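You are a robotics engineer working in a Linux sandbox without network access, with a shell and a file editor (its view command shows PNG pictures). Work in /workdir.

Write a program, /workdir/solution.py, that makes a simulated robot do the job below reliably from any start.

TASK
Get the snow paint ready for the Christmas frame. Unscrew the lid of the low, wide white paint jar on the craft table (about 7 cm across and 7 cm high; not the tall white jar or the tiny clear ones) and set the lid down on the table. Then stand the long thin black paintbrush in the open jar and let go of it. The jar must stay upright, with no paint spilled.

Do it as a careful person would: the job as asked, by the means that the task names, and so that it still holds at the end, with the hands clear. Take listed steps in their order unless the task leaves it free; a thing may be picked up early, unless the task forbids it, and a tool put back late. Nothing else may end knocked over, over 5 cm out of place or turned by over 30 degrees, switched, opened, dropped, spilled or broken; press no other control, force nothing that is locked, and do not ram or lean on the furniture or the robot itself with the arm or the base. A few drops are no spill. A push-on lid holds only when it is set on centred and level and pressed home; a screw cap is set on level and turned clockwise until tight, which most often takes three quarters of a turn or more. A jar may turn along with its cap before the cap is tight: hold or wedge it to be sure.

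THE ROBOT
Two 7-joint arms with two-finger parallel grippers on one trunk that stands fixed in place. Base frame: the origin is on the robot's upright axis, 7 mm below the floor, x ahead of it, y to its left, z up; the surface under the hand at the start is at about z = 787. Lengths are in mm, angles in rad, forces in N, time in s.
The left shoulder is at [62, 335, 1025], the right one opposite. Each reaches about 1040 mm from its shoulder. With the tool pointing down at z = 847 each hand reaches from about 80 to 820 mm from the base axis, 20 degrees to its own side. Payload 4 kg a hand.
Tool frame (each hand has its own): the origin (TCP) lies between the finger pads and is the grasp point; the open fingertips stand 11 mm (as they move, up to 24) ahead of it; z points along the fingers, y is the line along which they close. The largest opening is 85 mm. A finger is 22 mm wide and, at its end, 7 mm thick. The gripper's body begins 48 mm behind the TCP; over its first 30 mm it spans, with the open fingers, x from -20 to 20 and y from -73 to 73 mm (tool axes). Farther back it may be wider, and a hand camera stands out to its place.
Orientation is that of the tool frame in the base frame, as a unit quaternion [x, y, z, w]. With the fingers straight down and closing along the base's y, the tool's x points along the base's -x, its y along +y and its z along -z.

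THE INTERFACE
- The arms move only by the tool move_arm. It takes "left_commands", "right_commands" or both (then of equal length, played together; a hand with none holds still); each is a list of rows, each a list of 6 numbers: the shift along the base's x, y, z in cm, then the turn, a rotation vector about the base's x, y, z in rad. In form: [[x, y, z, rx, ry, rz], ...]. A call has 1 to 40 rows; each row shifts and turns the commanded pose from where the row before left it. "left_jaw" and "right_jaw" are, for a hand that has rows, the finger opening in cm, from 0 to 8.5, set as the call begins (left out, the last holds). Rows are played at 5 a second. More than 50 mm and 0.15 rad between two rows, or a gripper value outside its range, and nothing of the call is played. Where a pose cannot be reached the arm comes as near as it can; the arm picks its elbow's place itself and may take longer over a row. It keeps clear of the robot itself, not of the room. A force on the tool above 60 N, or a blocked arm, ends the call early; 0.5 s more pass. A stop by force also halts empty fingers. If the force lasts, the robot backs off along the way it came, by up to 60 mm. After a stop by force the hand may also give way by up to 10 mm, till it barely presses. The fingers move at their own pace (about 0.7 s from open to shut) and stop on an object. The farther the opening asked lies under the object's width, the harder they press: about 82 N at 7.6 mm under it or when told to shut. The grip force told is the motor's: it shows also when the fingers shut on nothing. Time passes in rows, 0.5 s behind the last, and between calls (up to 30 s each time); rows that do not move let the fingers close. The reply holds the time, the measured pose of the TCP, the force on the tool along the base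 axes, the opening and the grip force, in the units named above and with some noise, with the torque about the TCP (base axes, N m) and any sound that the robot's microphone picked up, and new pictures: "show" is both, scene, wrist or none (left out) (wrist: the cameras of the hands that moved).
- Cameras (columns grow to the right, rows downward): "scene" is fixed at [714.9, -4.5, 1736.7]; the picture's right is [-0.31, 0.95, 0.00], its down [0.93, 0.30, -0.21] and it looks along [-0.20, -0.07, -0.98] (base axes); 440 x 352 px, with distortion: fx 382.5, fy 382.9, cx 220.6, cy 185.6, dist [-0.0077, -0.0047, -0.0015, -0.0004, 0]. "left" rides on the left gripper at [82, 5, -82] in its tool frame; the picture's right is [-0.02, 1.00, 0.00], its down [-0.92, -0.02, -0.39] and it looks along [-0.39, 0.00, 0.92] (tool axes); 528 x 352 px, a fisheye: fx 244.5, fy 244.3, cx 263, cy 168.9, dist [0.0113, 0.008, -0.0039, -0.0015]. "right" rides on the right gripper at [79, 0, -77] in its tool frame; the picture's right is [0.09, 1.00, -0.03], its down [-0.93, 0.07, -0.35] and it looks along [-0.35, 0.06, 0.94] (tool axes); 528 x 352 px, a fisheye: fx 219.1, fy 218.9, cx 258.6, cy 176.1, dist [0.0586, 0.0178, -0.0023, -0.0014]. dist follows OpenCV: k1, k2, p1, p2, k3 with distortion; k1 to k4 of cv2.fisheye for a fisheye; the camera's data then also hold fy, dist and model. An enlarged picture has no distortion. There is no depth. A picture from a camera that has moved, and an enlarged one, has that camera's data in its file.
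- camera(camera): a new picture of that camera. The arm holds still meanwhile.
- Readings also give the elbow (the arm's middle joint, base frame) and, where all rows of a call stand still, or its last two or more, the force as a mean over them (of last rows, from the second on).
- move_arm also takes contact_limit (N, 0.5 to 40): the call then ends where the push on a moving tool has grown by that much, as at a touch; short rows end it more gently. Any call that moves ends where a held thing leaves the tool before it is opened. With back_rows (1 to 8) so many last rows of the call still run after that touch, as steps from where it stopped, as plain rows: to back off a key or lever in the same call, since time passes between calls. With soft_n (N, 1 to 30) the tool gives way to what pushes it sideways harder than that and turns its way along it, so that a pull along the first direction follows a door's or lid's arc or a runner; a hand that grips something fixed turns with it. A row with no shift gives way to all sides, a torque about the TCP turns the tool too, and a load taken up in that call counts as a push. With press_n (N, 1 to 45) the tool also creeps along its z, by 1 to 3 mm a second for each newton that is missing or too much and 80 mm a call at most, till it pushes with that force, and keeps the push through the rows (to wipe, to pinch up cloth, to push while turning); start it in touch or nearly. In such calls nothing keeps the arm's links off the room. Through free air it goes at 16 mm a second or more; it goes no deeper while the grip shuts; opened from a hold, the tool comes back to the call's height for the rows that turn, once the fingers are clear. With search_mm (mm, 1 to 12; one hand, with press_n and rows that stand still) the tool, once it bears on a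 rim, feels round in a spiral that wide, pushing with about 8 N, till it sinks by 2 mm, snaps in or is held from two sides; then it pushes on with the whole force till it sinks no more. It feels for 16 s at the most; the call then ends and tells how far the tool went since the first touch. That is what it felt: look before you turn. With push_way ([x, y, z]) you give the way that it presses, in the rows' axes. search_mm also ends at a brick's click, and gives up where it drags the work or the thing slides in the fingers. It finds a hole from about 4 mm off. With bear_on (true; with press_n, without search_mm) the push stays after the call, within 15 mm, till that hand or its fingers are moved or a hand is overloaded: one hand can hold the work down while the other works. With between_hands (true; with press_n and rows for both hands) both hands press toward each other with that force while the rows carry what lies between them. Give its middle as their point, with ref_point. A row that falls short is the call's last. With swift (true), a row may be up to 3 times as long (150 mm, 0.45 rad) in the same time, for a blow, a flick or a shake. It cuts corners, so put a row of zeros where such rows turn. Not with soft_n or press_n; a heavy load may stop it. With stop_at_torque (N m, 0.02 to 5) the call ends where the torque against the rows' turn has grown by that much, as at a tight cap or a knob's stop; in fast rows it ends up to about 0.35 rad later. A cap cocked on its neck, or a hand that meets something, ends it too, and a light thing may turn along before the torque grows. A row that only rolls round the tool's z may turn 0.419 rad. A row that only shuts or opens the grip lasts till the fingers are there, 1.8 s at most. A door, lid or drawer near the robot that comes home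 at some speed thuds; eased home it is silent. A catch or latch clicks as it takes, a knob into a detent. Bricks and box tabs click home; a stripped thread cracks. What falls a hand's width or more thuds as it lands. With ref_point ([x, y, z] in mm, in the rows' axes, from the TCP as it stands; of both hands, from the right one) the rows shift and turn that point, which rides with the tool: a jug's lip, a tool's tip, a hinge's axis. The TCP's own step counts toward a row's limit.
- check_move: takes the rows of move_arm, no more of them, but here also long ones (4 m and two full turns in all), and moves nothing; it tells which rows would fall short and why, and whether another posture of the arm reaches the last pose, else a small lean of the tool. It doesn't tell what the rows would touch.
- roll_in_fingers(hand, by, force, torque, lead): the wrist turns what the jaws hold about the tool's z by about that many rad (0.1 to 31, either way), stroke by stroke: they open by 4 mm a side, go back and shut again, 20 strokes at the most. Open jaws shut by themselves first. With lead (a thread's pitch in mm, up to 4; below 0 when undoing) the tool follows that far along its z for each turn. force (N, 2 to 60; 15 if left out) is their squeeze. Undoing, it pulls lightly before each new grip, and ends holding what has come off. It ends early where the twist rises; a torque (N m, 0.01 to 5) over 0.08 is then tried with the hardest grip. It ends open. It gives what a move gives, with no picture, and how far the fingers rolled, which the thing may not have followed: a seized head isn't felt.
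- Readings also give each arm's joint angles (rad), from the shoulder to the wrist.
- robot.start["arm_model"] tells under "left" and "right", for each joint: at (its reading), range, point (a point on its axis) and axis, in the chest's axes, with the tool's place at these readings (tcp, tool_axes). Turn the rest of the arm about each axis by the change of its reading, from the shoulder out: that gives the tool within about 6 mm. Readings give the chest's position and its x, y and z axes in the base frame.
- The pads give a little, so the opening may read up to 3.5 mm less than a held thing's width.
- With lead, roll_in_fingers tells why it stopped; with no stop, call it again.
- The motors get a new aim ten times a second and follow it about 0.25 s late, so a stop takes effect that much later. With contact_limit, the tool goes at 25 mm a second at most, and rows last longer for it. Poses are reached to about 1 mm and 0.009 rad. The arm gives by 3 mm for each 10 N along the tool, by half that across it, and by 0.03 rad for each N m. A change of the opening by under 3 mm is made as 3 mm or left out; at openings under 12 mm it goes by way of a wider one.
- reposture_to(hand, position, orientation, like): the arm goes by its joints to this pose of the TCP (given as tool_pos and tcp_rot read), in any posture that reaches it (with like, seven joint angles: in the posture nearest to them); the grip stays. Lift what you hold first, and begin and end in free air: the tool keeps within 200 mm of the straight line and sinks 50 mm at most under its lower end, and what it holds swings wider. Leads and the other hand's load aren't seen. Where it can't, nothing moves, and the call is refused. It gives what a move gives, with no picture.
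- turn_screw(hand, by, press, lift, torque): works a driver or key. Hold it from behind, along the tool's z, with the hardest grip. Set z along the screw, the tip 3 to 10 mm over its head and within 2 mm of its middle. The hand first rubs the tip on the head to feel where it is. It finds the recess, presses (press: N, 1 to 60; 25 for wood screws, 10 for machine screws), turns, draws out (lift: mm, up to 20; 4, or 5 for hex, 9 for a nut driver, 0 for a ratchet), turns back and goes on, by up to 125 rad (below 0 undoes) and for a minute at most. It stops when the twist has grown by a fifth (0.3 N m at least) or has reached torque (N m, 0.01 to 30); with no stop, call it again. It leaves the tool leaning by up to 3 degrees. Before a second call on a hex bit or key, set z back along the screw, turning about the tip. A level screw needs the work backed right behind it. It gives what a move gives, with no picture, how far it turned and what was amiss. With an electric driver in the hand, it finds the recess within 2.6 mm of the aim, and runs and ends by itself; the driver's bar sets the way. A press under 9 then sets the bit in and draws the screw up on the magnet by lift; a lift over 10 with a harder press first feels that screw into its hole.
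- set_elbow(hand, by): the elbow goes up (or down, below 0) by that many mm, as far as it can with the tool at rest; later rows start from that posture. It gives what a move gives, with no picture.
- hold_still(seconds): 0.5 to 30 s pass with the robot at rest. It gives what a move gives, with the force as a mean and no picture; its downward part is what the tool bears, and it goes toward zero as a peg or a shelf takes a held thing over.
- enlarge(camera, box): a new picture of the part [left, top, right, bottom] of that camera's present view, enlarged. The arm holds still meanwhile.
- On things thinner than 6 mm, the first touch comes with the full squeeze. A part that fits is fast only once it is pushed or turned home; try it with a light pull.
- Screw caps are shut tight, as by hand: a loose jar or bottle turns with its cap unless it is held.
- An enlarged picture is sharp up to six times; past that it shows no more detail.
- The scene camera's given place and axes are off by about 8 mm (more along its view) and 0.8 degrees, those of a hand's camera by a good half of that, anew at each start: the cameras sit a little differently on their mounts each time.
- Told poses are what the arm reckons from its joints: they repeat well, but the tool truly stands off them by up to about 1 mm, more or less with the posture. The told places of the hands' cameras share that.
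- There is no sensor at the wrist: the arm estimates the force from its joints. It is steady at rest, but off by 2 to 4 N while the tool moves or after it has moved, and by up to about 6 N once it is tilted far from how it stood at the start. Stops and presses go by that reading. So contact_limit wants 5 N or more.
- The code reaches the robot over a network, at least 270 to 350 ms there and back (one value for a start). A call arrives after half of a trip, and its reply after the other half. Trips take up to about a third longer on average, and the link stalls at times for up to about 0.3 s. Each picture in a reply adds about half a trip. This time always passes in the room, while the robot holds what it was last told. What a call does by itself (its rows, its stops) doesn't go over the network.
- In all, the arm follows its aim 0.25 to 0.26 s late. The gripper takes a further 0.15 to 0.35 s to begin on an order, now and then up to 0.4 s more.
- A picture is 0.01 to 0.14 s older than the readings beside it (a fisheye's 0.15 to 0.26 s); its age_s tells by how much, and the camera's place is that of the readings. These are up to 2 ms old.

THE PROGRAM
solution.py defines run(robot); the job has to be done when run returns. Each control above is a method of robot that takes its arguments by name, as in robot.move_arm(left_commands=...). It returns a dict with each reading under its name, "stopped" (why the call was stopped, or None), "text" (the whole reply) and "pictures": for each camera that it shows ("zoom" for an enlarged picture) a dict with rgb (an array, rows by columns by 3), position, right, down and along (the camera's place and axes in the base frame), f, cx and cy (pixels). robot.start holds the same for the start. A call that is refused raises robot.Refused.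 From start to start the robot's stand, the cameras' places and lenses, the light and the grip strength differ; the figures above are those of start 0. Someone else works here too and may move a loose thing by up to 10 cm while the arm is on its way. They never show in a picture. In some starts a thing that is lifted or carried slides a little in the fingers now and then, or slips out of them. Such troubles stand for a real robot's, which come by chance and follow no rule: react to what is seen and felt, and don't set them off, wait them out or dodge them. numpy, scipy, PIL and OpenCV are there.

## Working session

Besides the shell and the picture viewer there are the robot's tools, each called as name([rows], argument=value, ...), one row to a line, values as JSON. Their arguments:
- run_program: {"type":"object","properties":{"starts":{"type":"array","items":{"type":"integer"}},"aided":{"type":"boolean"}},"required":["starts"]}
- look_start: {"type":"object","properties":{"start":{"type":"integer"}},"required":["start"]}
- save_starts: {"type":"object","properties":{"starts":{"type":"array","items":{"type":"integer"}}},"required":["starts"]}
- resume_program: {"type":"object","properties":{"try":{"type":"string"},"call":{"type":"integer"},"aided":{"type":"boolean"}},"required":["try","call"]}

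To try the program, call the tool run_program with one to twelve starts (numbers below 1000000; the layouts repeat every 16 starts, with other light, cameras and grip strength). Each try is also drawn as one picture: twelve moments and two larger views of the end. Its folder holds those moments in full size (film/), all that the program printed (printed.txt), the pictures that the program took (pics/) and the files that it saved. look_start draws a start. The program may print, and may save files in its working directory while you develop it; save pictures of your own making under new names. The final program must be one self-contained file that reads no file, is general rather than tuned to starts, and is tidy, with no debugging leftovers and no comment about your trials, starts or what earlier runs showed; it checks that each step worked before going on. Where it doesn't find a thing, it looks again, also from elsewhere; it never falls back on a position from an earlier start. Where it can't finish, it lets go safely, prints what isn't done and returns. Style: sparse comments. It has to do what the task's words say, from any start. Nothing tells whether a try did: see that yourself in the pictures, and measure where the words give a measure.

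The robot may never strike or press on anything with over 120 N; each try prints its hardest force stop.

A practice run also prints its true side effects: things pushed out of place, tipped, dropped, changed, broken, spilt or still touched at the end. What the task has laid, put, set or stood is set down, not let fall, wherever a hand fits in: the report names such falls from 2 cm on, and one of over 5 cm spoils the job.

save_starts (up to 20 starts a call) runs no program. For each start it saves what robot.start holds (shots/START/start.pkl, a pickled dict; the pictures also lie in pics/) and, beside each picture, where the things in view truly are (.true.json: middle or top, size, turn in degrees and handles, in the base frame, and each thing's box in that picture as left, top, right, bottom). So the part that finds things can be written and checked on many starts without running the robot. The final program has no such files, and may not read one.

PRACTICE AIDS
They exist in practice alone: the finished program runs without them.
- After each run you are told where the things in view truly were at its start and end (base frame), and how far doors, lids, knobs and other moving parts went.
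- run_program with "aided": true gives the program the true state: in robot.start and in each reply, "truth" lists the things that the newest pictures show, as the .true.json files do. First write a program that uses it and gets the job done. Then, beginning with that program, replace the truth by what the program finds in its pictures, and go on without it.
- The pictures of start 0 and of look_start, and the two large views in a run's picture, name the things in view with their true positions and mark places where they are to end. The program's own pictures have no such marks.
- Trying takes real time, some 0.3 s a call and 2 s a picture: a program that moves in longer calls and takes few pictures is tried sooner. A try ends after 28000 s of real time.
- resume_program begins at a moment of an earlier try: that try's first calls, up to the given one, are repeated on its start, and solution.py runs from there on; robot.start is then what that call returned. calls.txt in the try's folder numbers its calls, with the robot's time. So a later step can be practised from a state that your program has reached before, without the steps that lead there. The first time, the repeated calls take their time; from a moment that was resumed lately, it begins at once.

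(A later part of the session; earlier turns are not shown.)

View /workdir/v/scenes.png

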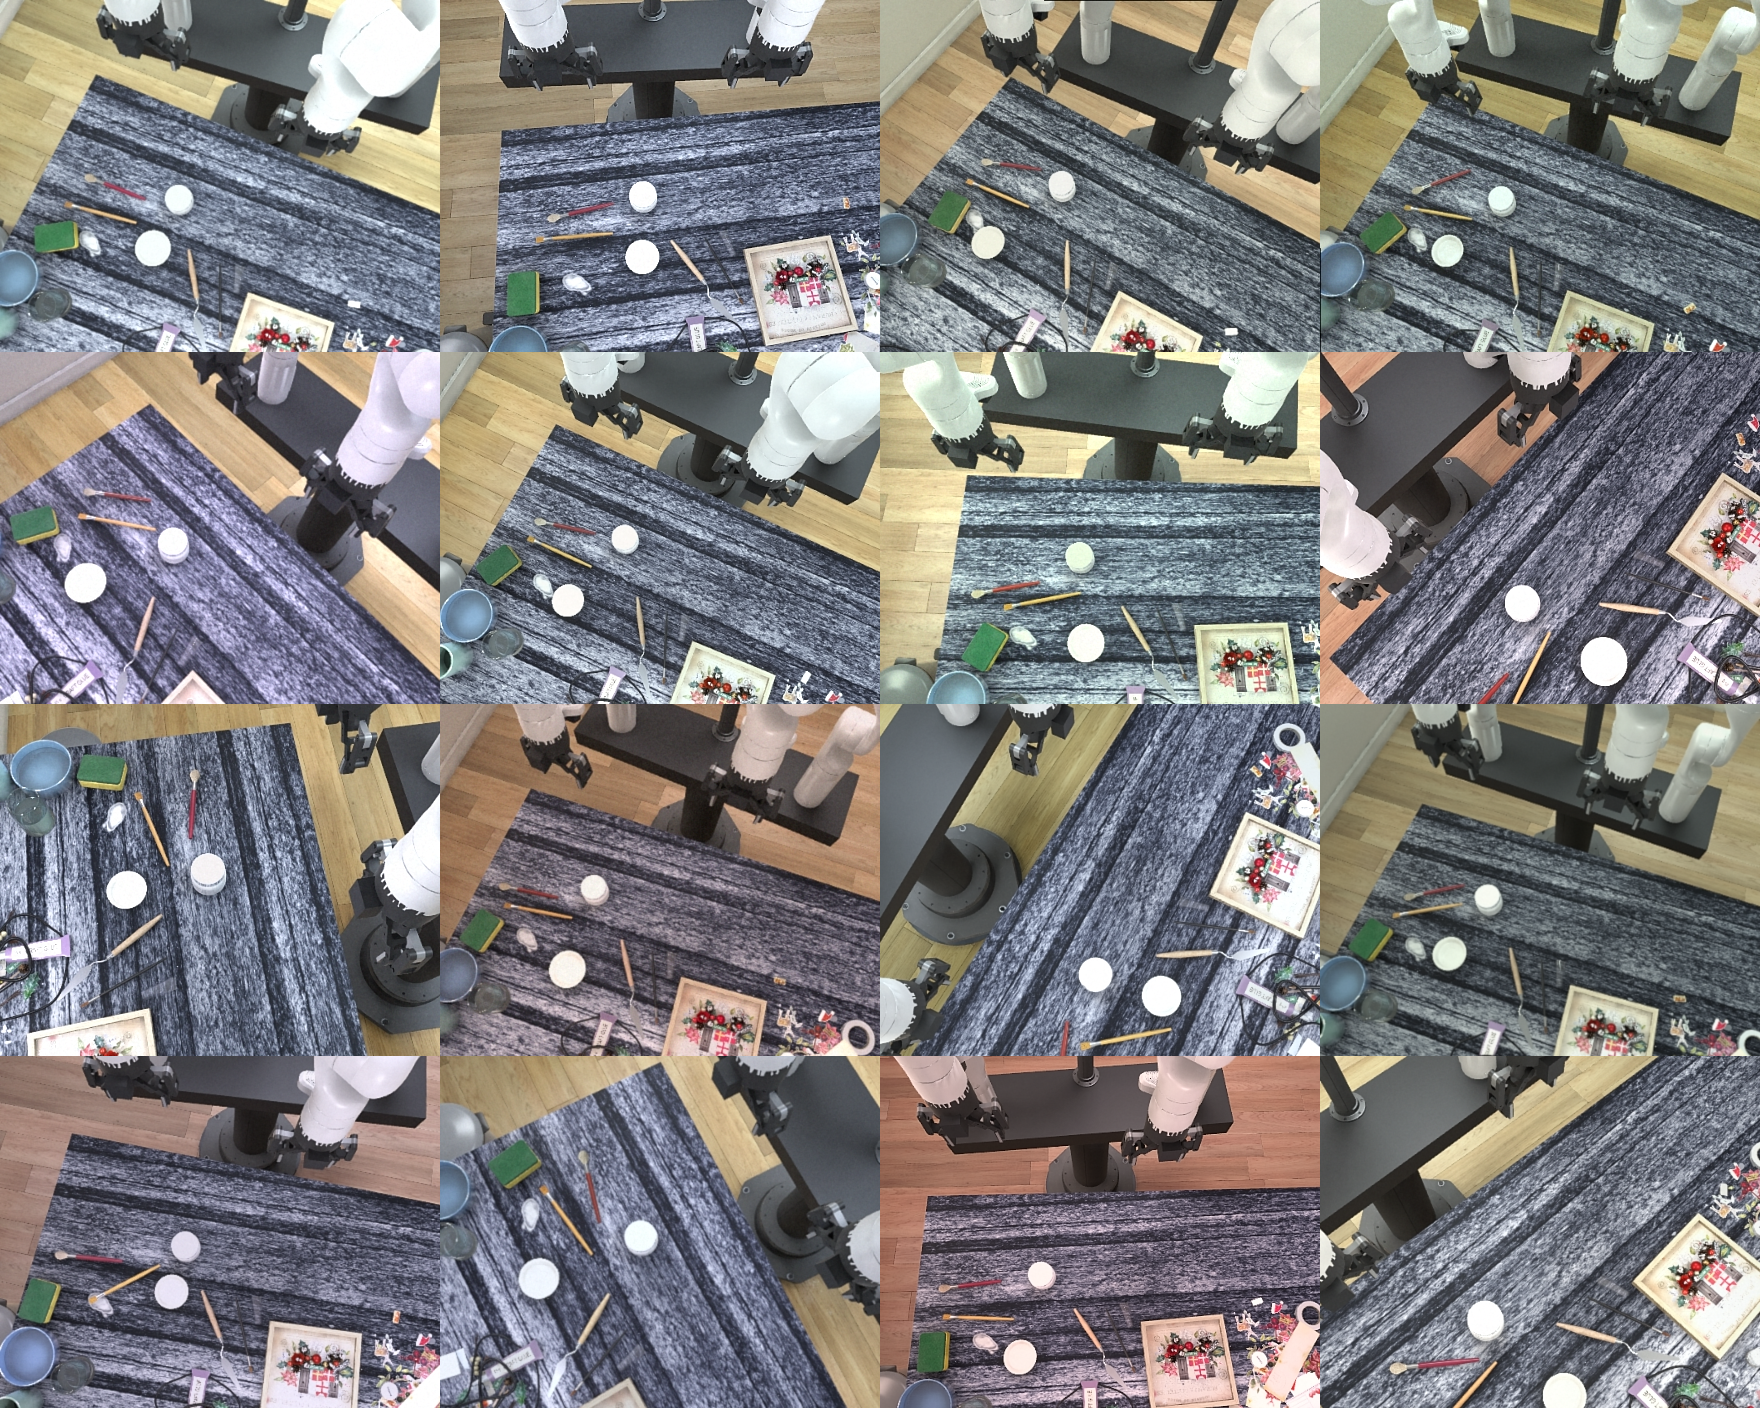

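View /workdir/v/a.png

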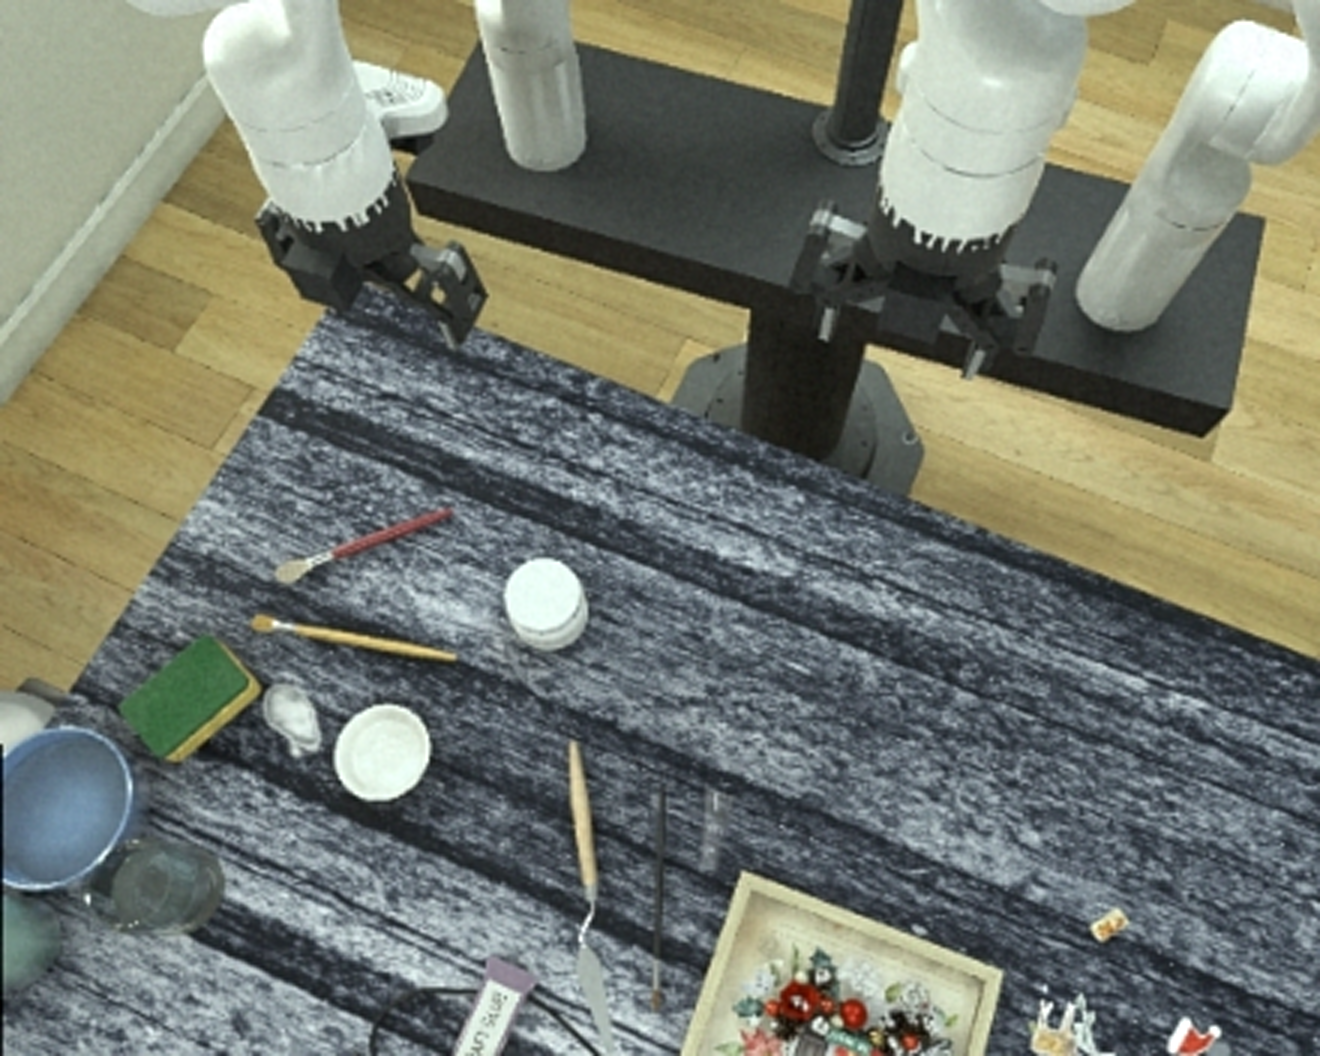

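View /workdir/v/b.png

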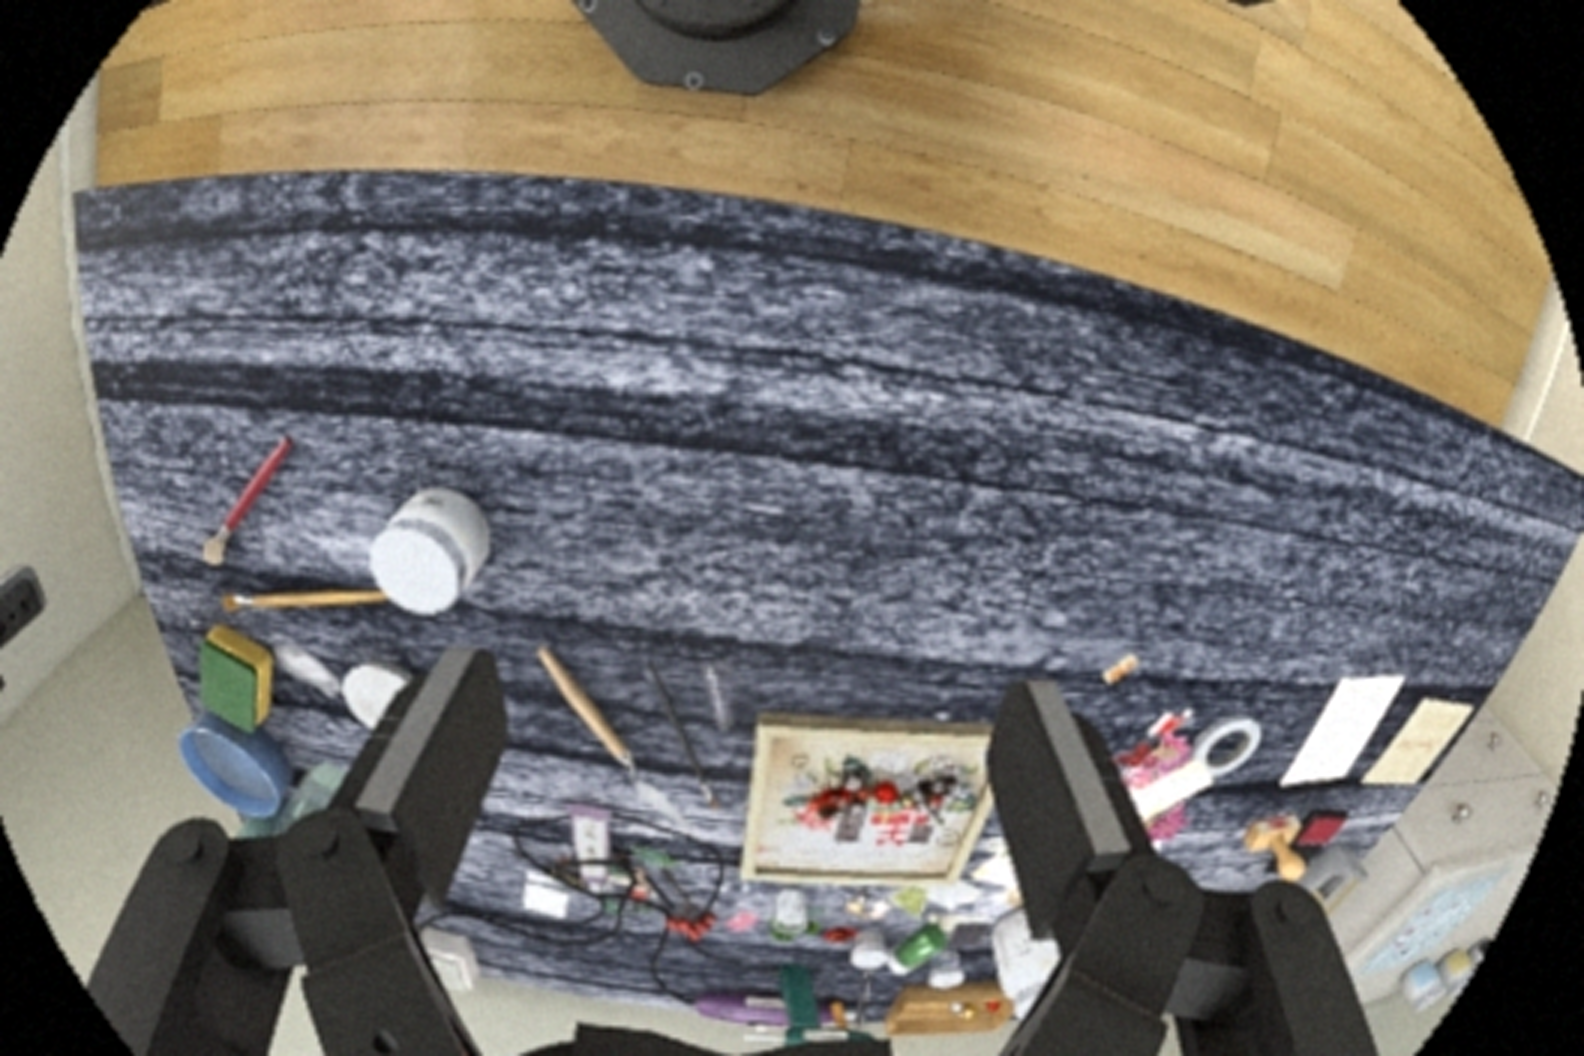

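```bash
cd /workdir; mkdir -p dev; cat > dev/base.py <<'EOF'
import pickle
import numpy as np
import cv2
from scipy.spatial.transform import Rotation as Rot

UP = np.array([0.0, 0.0, 1.0])
def unit(v):
    v = np.asarray(v, float)
    return v / np.linalg.norm(v, axis=-1, keepdims=True)
def heading(a):
    return np.array([np.cos(a), np.sin(a), 0.0])
def tool_axes(yaw, tilt=0.0):
    h = heading(yaw)
    z = np.sin(tilt) * h - np.cos(tilt) * UP
    x = np.cos(tilt) * h + np.sin(tilt) * UP
    return np.column_stack([x, np.cross(z, x), z])

class Chain:
    def __init__(self, start, hand):
        m = start['arm_model'][hand]
        A = np.array(start['chest axes'], float).T; o = np.array(start['chest position'], float)
        self.q0 = np.array(m['at']); self.lim = np.array(m['range'])
        self.pts = np.array(m['point']) @ A.T + o
        self.axes = unit(np.array(m['axis']) @ A.T)
        self.tcp = A @ np.array(m['tcp']) + o
        self.rot = Rot.from_matrix(A @ np.array(m['tool_axes']).T).as_matrix()
    def fk(self, q):
        R, t = np.eye(3), np.zeros(3); P = []; Ax = []
        Rs = Rot.from_rotvec(self.axes * (np.asarray(q) - self.q0)[:, None]).as_matrix()
        for p, a, r in zip(self.pts, self.axes, Rs):
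            P.append(R @ p + t); Ax.append(R @ a)
            t = t + R @ (p - r @ p); R = R @ r
        return R @ self.tcp + t, R @ self.rot, np.array(P), np.array(Ax)
    def ik(self, pos, rot, q, n=80):
        q = np.array(q, float)
        for _ in range(n):
            p, R, P, A = self.fk(q)
            e = np.r_[(pos - p) / 300, Rot.from_matrix(rot @ R.T).as_rotvec()]
            if np.abs(e).max() < 1e-3: return q
            J = np.vstack([np.cross(A, p - P).T / 300, A.T])
            d = J.T @ np.linalg.solve(J @ J.T + 0.003 * np.eye(6), e)
            q = np.clip(q + d * min(1, 0.3 / np.abs(d).max()), self.lim[:, 0] + .05, self.lim[:, 1] - .05)
        return None

class Dev:
    def __init__(s, robot):
        s.r = robot; s.last = robot.start; s.log = []; s.truth = {}
        s.note(robot.start)
    def note(s, r):
        if 'left_tool_pos' in r: s.last = r
        t = r.get('truth')
        if t:
            for o in (t['things'] if isinstance(t, dict) else t): s.truth[o['name']] = o
        return r
    def pose(s, h):
        return np.array(s.last[h + '_tool_pos']), Rot.from_quat(s.last[h + '_tcp_rot']).as_matrix()
    def rows(s, h, pos, rot, step=40, turn=0.14):
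        p, R = s.pose(h)
        d = np.zeros(3) if pos is None else np.asarray(pos, float) - p
        w = np.zeros(3) if rot is None else Rot.from_matrix(rot @ R.T).as_rotvec()
        n = max(1, int(np.ceil(max(np.linalg.norm(d) / step, np.linalg.norm(w) / turn))))
        return [[float(v) for v in np.r_[d / 10, w] / n]] * n
    def go(s, h, pos=None, rot=None, jaw=None, step=40, turn=0.14, rest=0, **kw):
        kw[h + '_commands'] = s.rows(h, pos, rot, step, turn) + [[0.0] * 6] * rest
        if jaw is not None: kw[h + '_jaw'] = jaw / 10
        r = s.note(s.r.move_arm(**kw)); s.show(h); return r
    def show(s, h):
        r = s.last
        print(h, 't', r['time'], r[h + '_tool_pos'], 'F', r[h + '_contact_force'], 'M', r[h + '_moment'], 'open', r[h + '_opening'], r[h + '_grasp_force'], 'q', r[h + '_joint angles'], 'stop', r['stopped'])
    def repost(s, h, pos, rot, like=None):
        kw = {} if like is None else {'like': [float(v) for v in like]}
        r = s.note(s.r.reposture_to(hand=h, position=[float(v) for v in pos], orientation=[float(v) for v in Rot.from_matrix(rot).as_quat()], **kw)); s.show(h); return r
    def pic(s, cam, box=None, tag=''):
        r = s.note(s.r.camera(camera=cam) if box is None else s.r.enlarge(camera=cam, box=[int(v) for v in box]))
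        p = list(r['pictures'].values())[0]
        s.log.append(dict(tag=tag, cam=cam, pic=p, state={k: v for k, v in s.last.items() if k not in ('pictures',)}, truth=dict(s.truth)))
        pickle.dump(s.log, open('log.pkl', 'wb'))
        return r
EOF
cat > dev/e1.py <<'EOF'
def run(robot):
    import os
    print(os.getcwd())
    d = Dev(robot)
    print(robot.start['truth'])
    jar = np.array(d.truth['snow paint jar']['centre']); tz = d.truth['snow paint jar']['foot_top_z'][0]
    br = np.array(d.truth['fine paintbrush']['centre'])
    r = d.pic('scene', [170, 252, 295, 352]); print(r['text'], {k: (v if k != 'rgb' else v.shape) for k, v in r['pictures']['zoom'].items()}, r.keys())
    L = Chain(robot.start, 'left'); Rr = Chain(robot.start, 'right')
    pos = np.r_[br[:2] - [50, 0], tz + 170]; rot = tool_axes(0.3)
    q = np.array(robot.start['left_joint angles']); q[6] -= np.pi
    r = d.repost('left', pos, rot, L.ik(pos, rot, q)); print(r['text'])
    r = d.pic('left'); print(r['text'])
    r = d.pic('left', [130, 20, 400, 240]); print(r['text'], {k: (v if k != 'rgb' else v.shape) for k, v in r['pictures']['zoom'].items()})
    yaw = np.arctan2(jar[1] - 335, jar[0] - 62) - 0.3
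    rot = tool_axes(yaw, np.radians(75)); pos = np.r_[jar[:2], tz + 130] - 120 * heading(yaw)
    q = L.ik(pos, rot, [0.5, 0.9, 0, 2.0, 0, -1.2, -1.5]); print(q)
    d.repost('left', pos, rot, q)
    d.pic('scene'); d.pic('scene', [170, 60, 370, 220]); d.pic('left'); d.pic('right')
    d.go('left', np.r_[jar[:2], tz + 40] - 100 * heading(yaw))
    d.pic('left'); d.pic('left', [180, 80, 350, 220])
    r = robot.check_move(right_commands=d.rows('right', np.r_[jar[:2], tz + 60] - 100 * heading(yaw), None)); print(r)
    d.pic('right', [250, 100, 450, 260])
EOF
cat dev/base.py dev/e1.py > solution.py
python3 - <<'EOF'
import sys; sys.path.insert(0,'/workdir/dev')
from base import *
st=pickle.load(open('/workdir/shots/0/start.pkl','rb'))
L=Chain(st,'left')
jar=np.array([584,-137,0]);tz=787
for dy in (0,-0.3,-0.6):
  yaw = np.arctan2(jar[1] - 335, jar[0] - 62) +dy
  for back,h in ((120,130),(0,28)):
    rot = tool_axes(yaw, np.radians(75)); pos = np.r_[jar[:2], tz + h] - back * heading(yaw)
    q=L.ik(pos, rot, [0.5, 0.9, 0, 2.0, 0, -1.2, -1.5]);print(q.round(2), L.fk(q)[2][[3,5]].round())
EOF
```

```text
[ 1.07  0.88  0.48  2.41  0.08 -1.41 -0.37] [[ 221.   48. 1292.]
 [ 273.  144.  997.]]
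[ 1.06  1.18  0.47  1.96 -0.01 -1.23 -0.45] [[ 256.   -7. 1183.]
 [ 362.   64.  895.]]
[ 0.81  0.94  0.68  2.27  0.7  -1.61 -0.45] [[ 299.   87. 1271.]
 [ 370.  223.  997.]]
[ 0.92  1.22  0.59  1.88  0.43 -1.42 -0.55] [[ 307.   20. 1166.]
 [ 431.  120.  895.]]
[ 0.64  1.02  0.77  1.94  1.08 -1.74 -0.56] [[ 354.  120. 1240.]
 [ 486.  270.  997.]]
[ 0.8   1.29  0.69  1.67  0.76 -1.59 -0.65] [[ 348.   46. 1139.]
 [ 514.  154.  895.]]
```

run_program(starts=[0], aided=true)

```text
start 0: the program crashed; ended at 1 s after 2 calls; force stops 0; side effects: none; picture: runs/002_start0/film.png
truly, at the start (base frame, mm): snow paint jar middle [584.0, -137.0, 816.0], turned -105.0 degrees; fine paintbrush middle [786.0, 32.0, 791.0], turned 17.0 degrees; snow paint jar lid middle [584.0, -137.0, 846.0], turned -105.0 degrees; clear wrapper middle [725.0, 60.0, 793.0], its own corners [[691.0, 67.0, 788.0], [696.0, 42.0, 788.0], [757.0, 59.0, 788.0], [755.0, 74.0, 788.0]], 72% lying open; soft dusting brush middle [599.0, -309.0, 793.0], turned -94.0 degrees
truly, at the end (base frame, mm): snow paint jar middle [584.0, -137.0, 816.0], turned -105.0 degrees; fine paintbrush middle [786.0, 32.0, 791.0], turned 17.0 degrees; snow paint jar lid middle [584.0, -137.0, 846.0], turned -105.0 degrees; clear wrapper middle [725.0, 60.0, 793.0], its own corners [[691.0, 67.0, 788.0], [696.0, 42.0, 788.0], [757.0, 59.0, 788.0], [755.0, 74.0, 788.0]], 72% lying open; soft dusting brush middle [599.0, -309.0, 793.0], turned -94.0 degrees
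/workdir/runs/002_start0
[{'name': 'snow paint jar', 'centre': [584.0, -137.0, 816.0], 'size': [68.0, 66.0, 57.0], 'yaw': -105.0, 'tilt': 0, 'foot_top_z': [787.0, 844.0]}, {'name': 'fine paintbrush', 'centre': [786.0, 32.0, 791.0], 'size': [180.0, 6.0, 6.0], 'yaw': 17.0, 'tilt': 9, 'foot_top_z': [787.0, 794.0]}, {'name': 'snow paint jar lid', 'centre': [584.0, -137.0, 846.0], 'size': [65.0, 64.0, 16.0], 'yaw': -105.0, 'tilt': 0, 'foot_top_z': [838.0, 854.0]}, {'name': 'clear wrapper', 'centre': [725.0, 60.0, 793.0], 'corners': [[757.0, 58.0, 795.0], [755.0, 74.0, 788.0], [691.0, 67.0, 788.0], [696.0, 42.0, 788.0]], 'top_z': 800.0, 'own_corners': [[691.0, 67.0, 788.0], [696.0, 42.0, 788.0], [757.0, 59.0, 788.0], [755.0, 74.0, 788.0]], 'lies_open': 0.72}, {'name': 'soft dusting brush', 'centre': [599.0, -309.0, 793.0], 'size': [170.0, 23.0, 11.0], 'yaw': -94.0, 'tilt': 9, 'foot_top_z': [786.0, 800.0]}]
3.49 times; it has an f, cx and cy of its own {'position': array([ 714.9,   -4.5, 1736.7]), 'right': array([-0.3116,  0.9502,  0.    ]), 'down': array([ 0.9292,  0.3047, -0.209 ]), 'along': array([-0.1986, -0.0651, -0.9779]), 'f': 1334.7, 'cx': 178.2, 'cy': -232.0, 'age_s': 0.021, 'rgb': (351, 440, 3)} dict_keys(['stopped', 'text', '3.49 times; it has an f, cx and cy of its own', 'truth', 'pictures'])
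Traceback (most recent call last):
  File "solution.py", line 90, in run
    r = d.repost('left', pos, rot, L.ik(pos, rot, q)); print(r['text'])
  File "solution.py", line 72, in repost
    r = s.note(s.r.reposture_to(hand=h, position=[float(v) for v in pos], orientation=[float(v) for v in Rot.from_matrix(rot).as_quat()], **kw)); s.show(h); return r
               ~~~~~~~~~~~~~~~~^^^^^^^^^^^^^^^^^^^^^^^^^^^^^^^^^^^^^^^^^^^^^^^^^^^^^^^^^^^^^^^^^^^^^^^^^^^^^^^^^^^^^^^^^^^^^^^^^^^^^^^^^^^^^^^^
Refused: it found no way there; nothing moved
```

```bash
cd /workdir; python3 - <<'EOF'
import sys; sys.path.insert(0,'/workdir/dev')
from base import *
st=pickle.load(open('/workdir/shots/0/start.pkl','rb'))
for h in ('left','right'):
  L=Chain(st,h)
  for pos in ([736,32,957],[700,32,957],[650,32,957],[786,32,790],[740,32,790],[800,80,775],[660,-124,830],[660,-124,950]):
   for tilt in (0,0.3,0.7):
    q = np.array(st[h+'_joint angles']); q[6] -= np.pi
    q=L.ik(np.array(pos,float),tool_axes(0.3,tilt),q); print(h,pos,tilt,None if q is None else q.round(2))
EOF
```

```text
left [736, 32, 957] 0 None
left [736, 32, 957] 0.3 [ 0.47  1.02 -0.16  0.53  0.36  1.4  -0.86]
left [736, 32, 957] 0.7 [ 0.65  0.83  0.03  1.12  0.71  0.87 -1.31]
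left [700, 32, 957] 0 None
left [700, 32, 957] 0.3 [ 0.48  0.91 -0.16  0.78  0.37  1.28 -0.94]
left [700, 32, 957] 0.7 [ 0.69  0.76  0.04  1.25  0.75  0.84 -1.4 ]
left [650, 32, 957] 0 [ 0.41  0.98 -0.22  0.59  0.18  1.59 -0.83]
left [650, 32, 957] 0.3 [ 0.5   0.78 -0.16  1.03  0.38  1.17 -1.03]
left [650, 32, 957] 0.7 [ 0.75  0.68  0.04  1.42  0.81  0.82 -1.53]
left [786, 32, 790] 0 None
left [786, 32, 790] 0.3 [ 0.45  1.31 -0.12  0.42  0.34  1.21 -0.86]
left [786, 32, 790] 0.7 [ 0.65  1.14  0.16  1.02  0.69  0.65 -1.41]
left [740, 32, 790] 0 None
left [740, 32, 790] 0.3 [ 0.47  1.15 -0.11  0.79  0.37  1.02 -0.96]
left [740, 32, 790] 0.7 [ 0.74  1.06  0.22  1.22  0.74  0.57 -1.55]
left [800, 80, 775] 0 None
left [800, 80, 775] 0.3 [ 0.38  1.29 -0.11  0.52  0.33  1.12 -0.81]
left [800, 80, 775] 0.7 [ 0.6   1.14  0.2   1.1   0.68  0.53 -1.39]
left [660, -124, 830] 0 None
left [660, -124, 830] 0.3 [ 0.72  1.21 -0.13  0.53  0.4   1.28 -1.15]
left [660, -124, 830] 0.7 [ 0.93  1.11  0.08  0.94  0.73  0.95 -1.59]
left [660, -124, 950] 0 None
left [660, -124, 950] 0.3 None
left [660, -124, 950] 0.7 [ 0.89  0.98 -0.01  0.81  0.72  1.16 -1.43]
right [736, 32, 957] 0 None
right [736, 32, 957] 0.3 [ 0.39  1.1  -0.66  0.47  0.69  1.38 -0.38]
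right [736, 32, 957] 0.7 [ 0.33  0.81 -0.45  1.25  0.92  0.6  -0.88]
right [700, 32, 957] 0 None
right [700, 32, 957] 0.3 [ 0.34  0.99 -0.67  0.73  0.68  1.27 -0.49]
right [700, 32, 957] 0.7 [ 0.36  0.73 -0.41  1.38  0.96  0.55 -0.99]
right [650, 32, 957] 0 [ 0.51  1.19 -0.65  0.15  0.62  1.82 -0.31]
right [650, 32, 957] 0.3 [ 0.32  0.87 -0.67  0.99  0.67  1.17 -0.62]
right [650, 32, 957] 0.7 [ 0.42  0.64 -0.36  1.55  1.03  0.51 -1.15]
right [786, 32, 790] 0 None
right [786, 32, 790] 0.3 [ 0.4   1.37 -0.6   0.35  0.69  1.19 -0.32]
right [786, 32, 790] 0.7 [ 0.41  1.09 -0.21  1.17  1.02  0.33 -1.04]
right [740, 32, 790] 0 None
right [740, 32, 790] 0.3 [ 0.34  1.22 -0.58  0.75  0.71  1.01 -0.5 ]
right [740, 32, 790] 0.7 [ 0.53  1.   -0.03  1.36  1.11  0.2  -1.28]
right [800, 80, 775] 0 None
right [800, 80, 775] 0.3 None
right [800, 80, 775] 0.7 [ 0.45  1.21 -0.3   0.96  1.01  0.45 -0.97]
right [660, -124, 830] 0 [ 0.09  1.05 -0.62  1.    0.56  1.24 -0.33]
right [660, -124, 830] 0.3 [ 0.04  0.86 -0.53  1.45  0.67  0.7  -0.52]
right [660, -124, 830] 0.7 [ 0.61  0.75  0.4   1.91  0.8  -0.27 -0.97]
right [660, -124, 950] 0 [ 0.11  0.95 -0.67  0.8   0.53  1.52 -0.27]
right [660, -124, 950] 0.3 [-0.01  0.73 -0.65  1.3   0.56  0.98 -0.41]
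right [660, -124, 950] 0.7 [ 0.15  0.51 -0.27  1.79  0.85  0.21 -0.82]
```

```bash
cd /workdir; sed -i 's/pos = np.r_\[br\[:2\] - \[50, 0\], tz + 170\]; rot = tool_axes(0.3)/pos = np.r_[br[:2] - [70, 20], tz + 130]; rot = tool_axes(0.3, 0.5)/' dev/e1.py; cat dev/base.py dev/e1.py > solution.py
```

```text
(no output)
```

run_program(starts=[0], aided=true)

```text
start 0: the program ran to its end; ended at 27 s after 14 calls; force stops 0; side effects: none; picture: runs/003_start0/film.png
truly, at the start (base frame, mm): snow paint jar middle [584.0, -137.0, 816.0], turned -105.0 degrees; fine paintbrush middle [786.0, 32.0, 791.0], turned 17.0 degrees; snow paint jar lid middle [584.0, -137.0, 846.0], turned -105.0 degrees; clear wrapper middle [725.0, 60.0, 793.0], its own corners [[691.0, 67.0, 788.0], [696.0, 42.0, 788.0], [757.0, 59.0, 788.0], [755.0, 74.0, 788.0]], 72% lying open; soft dusting brush middle [599.0, -309.0, 793.0], turned -94.0 degrees
truly, at the end (base frame, mm): snow paint jar middle [584.0, -137.0, 816.0], turned -105.0 degrees; fine paintbrush middle [786.0, 32.0, 791.0], turned 17.0 degrees; snow paint jar lid middle [584.0, -137.0, 846.0], turned -105.0 degrees; small sorting dish middle [715.0, -163.0, 800.0], turned -78.0 degrees; clear wrapper middle [725.0, 60.0, 793.0], its own corners [[691.0, 67.0, 788.0], [696.0, 42.0, 788.0], [757.0, 59.0, 788.0], [755.0, 74.0, 788.0]], 72% lying open; paste spatula middle [805.0, -27.0, 795.0], turned -152.0 degrees; soft dusting brush middle [599.0, -309.0, 793.0], turned -94.0 degrees; flat paintbrush middle [672.0, -322.0, 792.0], turned -87.0 degrees; Christmas frame middle [859.0, 198.0, 802.0], turned -92.0 degrees; craft glue tube middle [944.0, -64.0, 797.0], turned 86.0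 degrees; sponge middle [761.0, -400.0, 804.0]; holly leaf middle [955.0, 0.0, 790.0], turned -96.0 degrees; small pine cone middle [964.0, -35.0, 797.0], turned -96.0 degrees; fox card middle [697.0, 350.0, 788.0], turned -83.0 degrees
-0.489] stop None
left t 24.6 [533.6, -51.6, 826.5] F [-1.1, 1.2, -0.6] M [-0.07, 0.11, 0.37] open 85.2 0.1 q [0.826, 1.203, 0.611, 2.161, 0.527, -1.707, -0.429] stop None
{'stopped': None, 'text': 'every row is in reach', 'every row is in reach': '', 'truth': [{'name': 'snow paint jar', 'centre': [584.0, -137.0, 816.0], 'size': [68.0, 66.0, 57.0], 'yaw': -105.0, 'tilt': 0, 'foot_top_z': [787.0, 844.0]}, {'name': 'fine paintbrush', 'centre': [786.0, 32.0, 791.0], 'size': [180.0, 6.0, 6.0], 'yaw': 17.0, 'tilt': 9, 'foot_top_z': [787.0, 794.0]}, {'name': 'snow paint jar lid', 'centre': [584.0, -137.0, 846.0], 'size': [65.0, 64.0, 16.0], 'yaw': -105.0, 'tilt': 0, 'foot_top_z': [838.0, 854.0]}, {'name': 'small sorting dish', 'centre': [715.0, -163.0, 800.0], 'size': [87.0, 85.0, 24.0], 'yaw': -78.0, 'tilt': 0, 'foot_top_z': [787.0, 812.0]}, {'name': 'clear wrapper', 'centre': [725.0, 60.0, 793.0], 'corners': [[757.0, 58.0, 795.0], [755.0, 74.0, 788.0], [691.0, 67.0, 788.0], [696.0, 42.0, 788.0]], 'top_z': 800.0, 'own_corners': [[691.0, 67.0, 788.0], [696.0, 42.0, 788.0], [757.0, 59.0, 788.0], [755.0, 74.0, 788.0]], 'lies_open': 0.72}, {'name': 'paste spatula', 'centre': [805.0, -27.0, 795.0], 'size': [248.0, 28.0, 15.0], 'yaw': -152.0, 'tilt': 0, 'foot_top_z': [787.0, 802.0]}, {'name': 'soft dusting brush', 'centre': [599.0, -309.0, 793.0], 'size': [170.0, 23.0, 11.0], 'yaw': -94.0, 'tilt': 9, 'foot_top_z': [786.0, 800.0]}, {'name': 'flat paintbrush', 'centre': [672.0, -322.0, 792.0], 'size': [190.0, 14.0, 9.0], 'yaw': -87.0, 'tilt': 9, 'foot_top_z':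 [786.0, 798.0]}, {'name': 'Christmas frame', 'centre': [859.0, 198.0, 802.0], 'size': [218.0, 218.0, 29.0], 'yaw': -92.0, 'tilt': 0, 'foot_top_z': [787.0, 816.0]}, {'name': 'craft glue tube', 'centre': [944.0, -64.0, 797.0], 'size': [19.0, 44.0, 139.0], 'yaw': 86.0, 'tilt': 90, 'foot_top_z': [787.0, 807.0]}, {'name': 'sponge', 'centre': [761.0, -400.0, 804.0], 'corners': [[807.0, -427.0, 791.0], [768.0, -347.0, 791.0], [714.0, -373.0, 791.0], [753.0, -454.0, 804.0]], 'top_z': 819.0}, {'name': 'holly leaf', 'centre': [955.0, 0.0, 790.0], 'size': [52.0, 38.0, 4.0], 'yaw': -96.0, 'tilt': 9, 'foot_top_z': [783.0, 796.0]}, {'name': 'small pine cone', 'centre': [964.0, -35.0, 797.0], 'size': [17.0, 17.0, 19.0], 'yaw': -96.0, 'tilt': 0, 'foot_top_z': [787.0, 806.0]}, {'name': 'fox card', 'centre': [697.0, 350.0, 788.0], 'size': [30.0, 14.0, 1.0], 'yaw': -83.0, 'tilt': 180, 'foot_top_z': [787.0, 789.0]}], 'pictures': {}}
```

```bash
cd /workdir; ls runs/003_start0 runs/003_start0/pics runs/003_start0/film; cut -c1-400 runs/003_start0/printed.txt | tail -n +3; cat runs/003_start0/calls.txt | cut -c1-200
cat > dev/mont.py <<'EOF'
import sys,cv2,numpy as np,glob,os
out=sys.argv[1]; cols=int(sys.argv[2]); sc=float(sys.argv[3]); fs=sys.argv[4:]
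ims=[cv2.resize(cv2.imread(f),None,fx=sc,fy=sc,interpolation=cv2.INTER_CUBIC if sc>1 else cv2.INTER_AREA) for f in fs]
H=max(i.shape[0] for i in ims);W=max(i.shape[1] for i in ims)
M=np.zeros((H*((len(ims)+cols-1)//cols),W*cols,3),np.uint8)
for k,(i,f) in enumerate(zip(ims,fs)):
    cv2.putText(i,f.replace('runs/','').replace('pics/','')[-40:],(3,14),0,0.45,(0,255,255),1)
    M[k//cols*H:k//cols*H+i.shape[0],k%cols*W:k%cols*W+i.shape[1]]=i
cv2.imwrite(out,M)
EOF
python3 dev/mont.py v/a.png 3 1.2 runs/003_start0/pics/0{0[1-9],1}*.png
```

```text
runs/003_start0:
calls.txt
film
film.png
log.pkl
pics
printed.txt
solution.py

runs/003_start0/film:
00_0s.png
01_0s.png
02_12s.png
03_12s.png
04_12s.png
05_21s.png
06_21s.png
07_22s.png
08_22s.png
09_22s.png
10_27s.png
11_27s.png

runs/003_start0/pics:
000_left.json
000_left.png
000_right.json
000_right.png
000_scene.json
000_scene.png
001_zoom.json
001_zoom.png
004_left.json
004_left.png
005_zoom.json
005_zoom.png
008_scene.json
008_scene.png
009_zoom.json
009_zoom.png
010_left.json
010_left.png
011_right.json
011_right.png
013_left.json
013_left.png
014_zoom.json
014_zoom.png
016_zoom.json
016_zoom.png
3.49 times; it has an f, cx and cy of its own {'position': array([ 714.9,   -4.5, 1736.7]), 'right': array([-0.3116,  0.9502,  0.    ]), 'down': array([ 0.9292,  0.3047, -0.209 ]), 'along': array([-0.1986, -0.0651, -0.9779]), 'f': 1334.7, 'cx': 178.2, 'cy': -232.0, 'age_s': 0.021, 'rgb': (351, 440, 3)} dict_keys(['stopped', 'text', '3.49 times; it has an f, cx and cy of its own', 'truth', 'picture
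left t 11.7 [716.1, 12.0, 916.9] F [-1.8, 1.1, 0.9] M [-0.38, 0.17, -0.06] open 85.2 0.0 q [0.599, 0.904, -0.03, 0.979, 0.497, 0.998, -1.134] stop None
time: 11.7
left_tool_pos: [716.1, 12.0, 916.9]
left_tcp_rot: [0.958, 0.146, 0.244, -0.037]
left_contact_force: [-1.8, 1.1, 0.9]
left_moment: [-0.38, 0.17, -0.06]
left_opening: 85.2
left_grasp_force: 0.0
left_joint angles: [0.599, 0.904, -0.03, 0.979, 0.497, 0.998, -1.134]
left_elbow: [336.0, 148.0, 1285.1]
right_tool_pos: [404.4, -218.4, 1156.4]
right_tcp_rot: [-0.001, 1.0, 0.0, 0.0]
right_contact_force: [-1.2, 0.7, 0.6]
right_moment: [-0.1, 0.03, -0.09]
right_opening: 85.2
right_grasp_force: 0.1
right_joint angles: [-0.272, 0.168, -0.716, 1.363, 0.112, 1.649, 2.716]
right_elbow: [122.0, -354.0, 1439.7]
chest position: [0.1, 0.3, 1024.7]
chest axes: [[1.0, 0.0, 0.0], [0.0, 1.0, 0.0], [0.0, 0.0, 1.0]]
taken
1.52 times; it has an f, cx and cy of its own {'position': array([ 749.5,   16. , 1027.7]), 'right': array([ 0.2817, -0.9595, -0.0064]), 'down': array([-0.9552, -0.2798, -0.0969]), 'along': array([ 0.0912,  0.0334, -0.9953]), 'f': 370.7, 'cx': 258.8, 'cy': 348.0, 'age_s': 0.195, 'rgb': (528, 528, 3)}
[ 0.81479327  0.93534373  0.67861809  2.27307328  0.70350805 -1.60679592
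 -0.44594994]
left t 21.3 [522.2, -33.7, 917.3] F [-1.3, 0.9, 1.0] M [0.22, 0.11, 0.19] open 85.2 0.1 q [0.852, 0.956, 0.735, 2.276, 0.696, -1.637, -0.489] stop None
left t 24.6 [533.6, -51.6, 826.5] F [-1.1, 1.2, -0.6] M [-0.07, 0.11, 0.37] open 85.2 0.1 q [0.826, 1.203, 0.611, 2.161, 0.527, -1.707, -0.429] stop None
{'stopped': None, 'text': 'every row is in reach', 'every row is in reach': '', 'truth': [{'name': 'snow paint jar', 'centre': [584.0, -137.0, 816.0], 'size': [68.0, 66.0, 57.0], 'yaw': -105.0, 'tilt': 0, 'foot_top_z': [787.0, 844.0]}, {'name': 'fine paintbrush', 'centre': [786.0, 32.0, 791.0], 'size': [180.0, 6.0, 6.0], 'yaw': 17.0, 'tilt': 9, 'foot_top_z': [787.0, 794.0]}, {'name': 'snow paint j
1 0.2 s enlarge
2 11.7 s reposture_to
3 12.1 s camera
4 12.5 s enlarge
5 21.3 s reposture_to
6 21.7 s camera
7 22.1 s enlarge
8 22.6 s camera
9 23.0 s camera
10 24.6 s move_arm
11 24.9 s camera
12 25.4 s enlarge
13 25.9 s check_move
14 26.2 s enlarge
```

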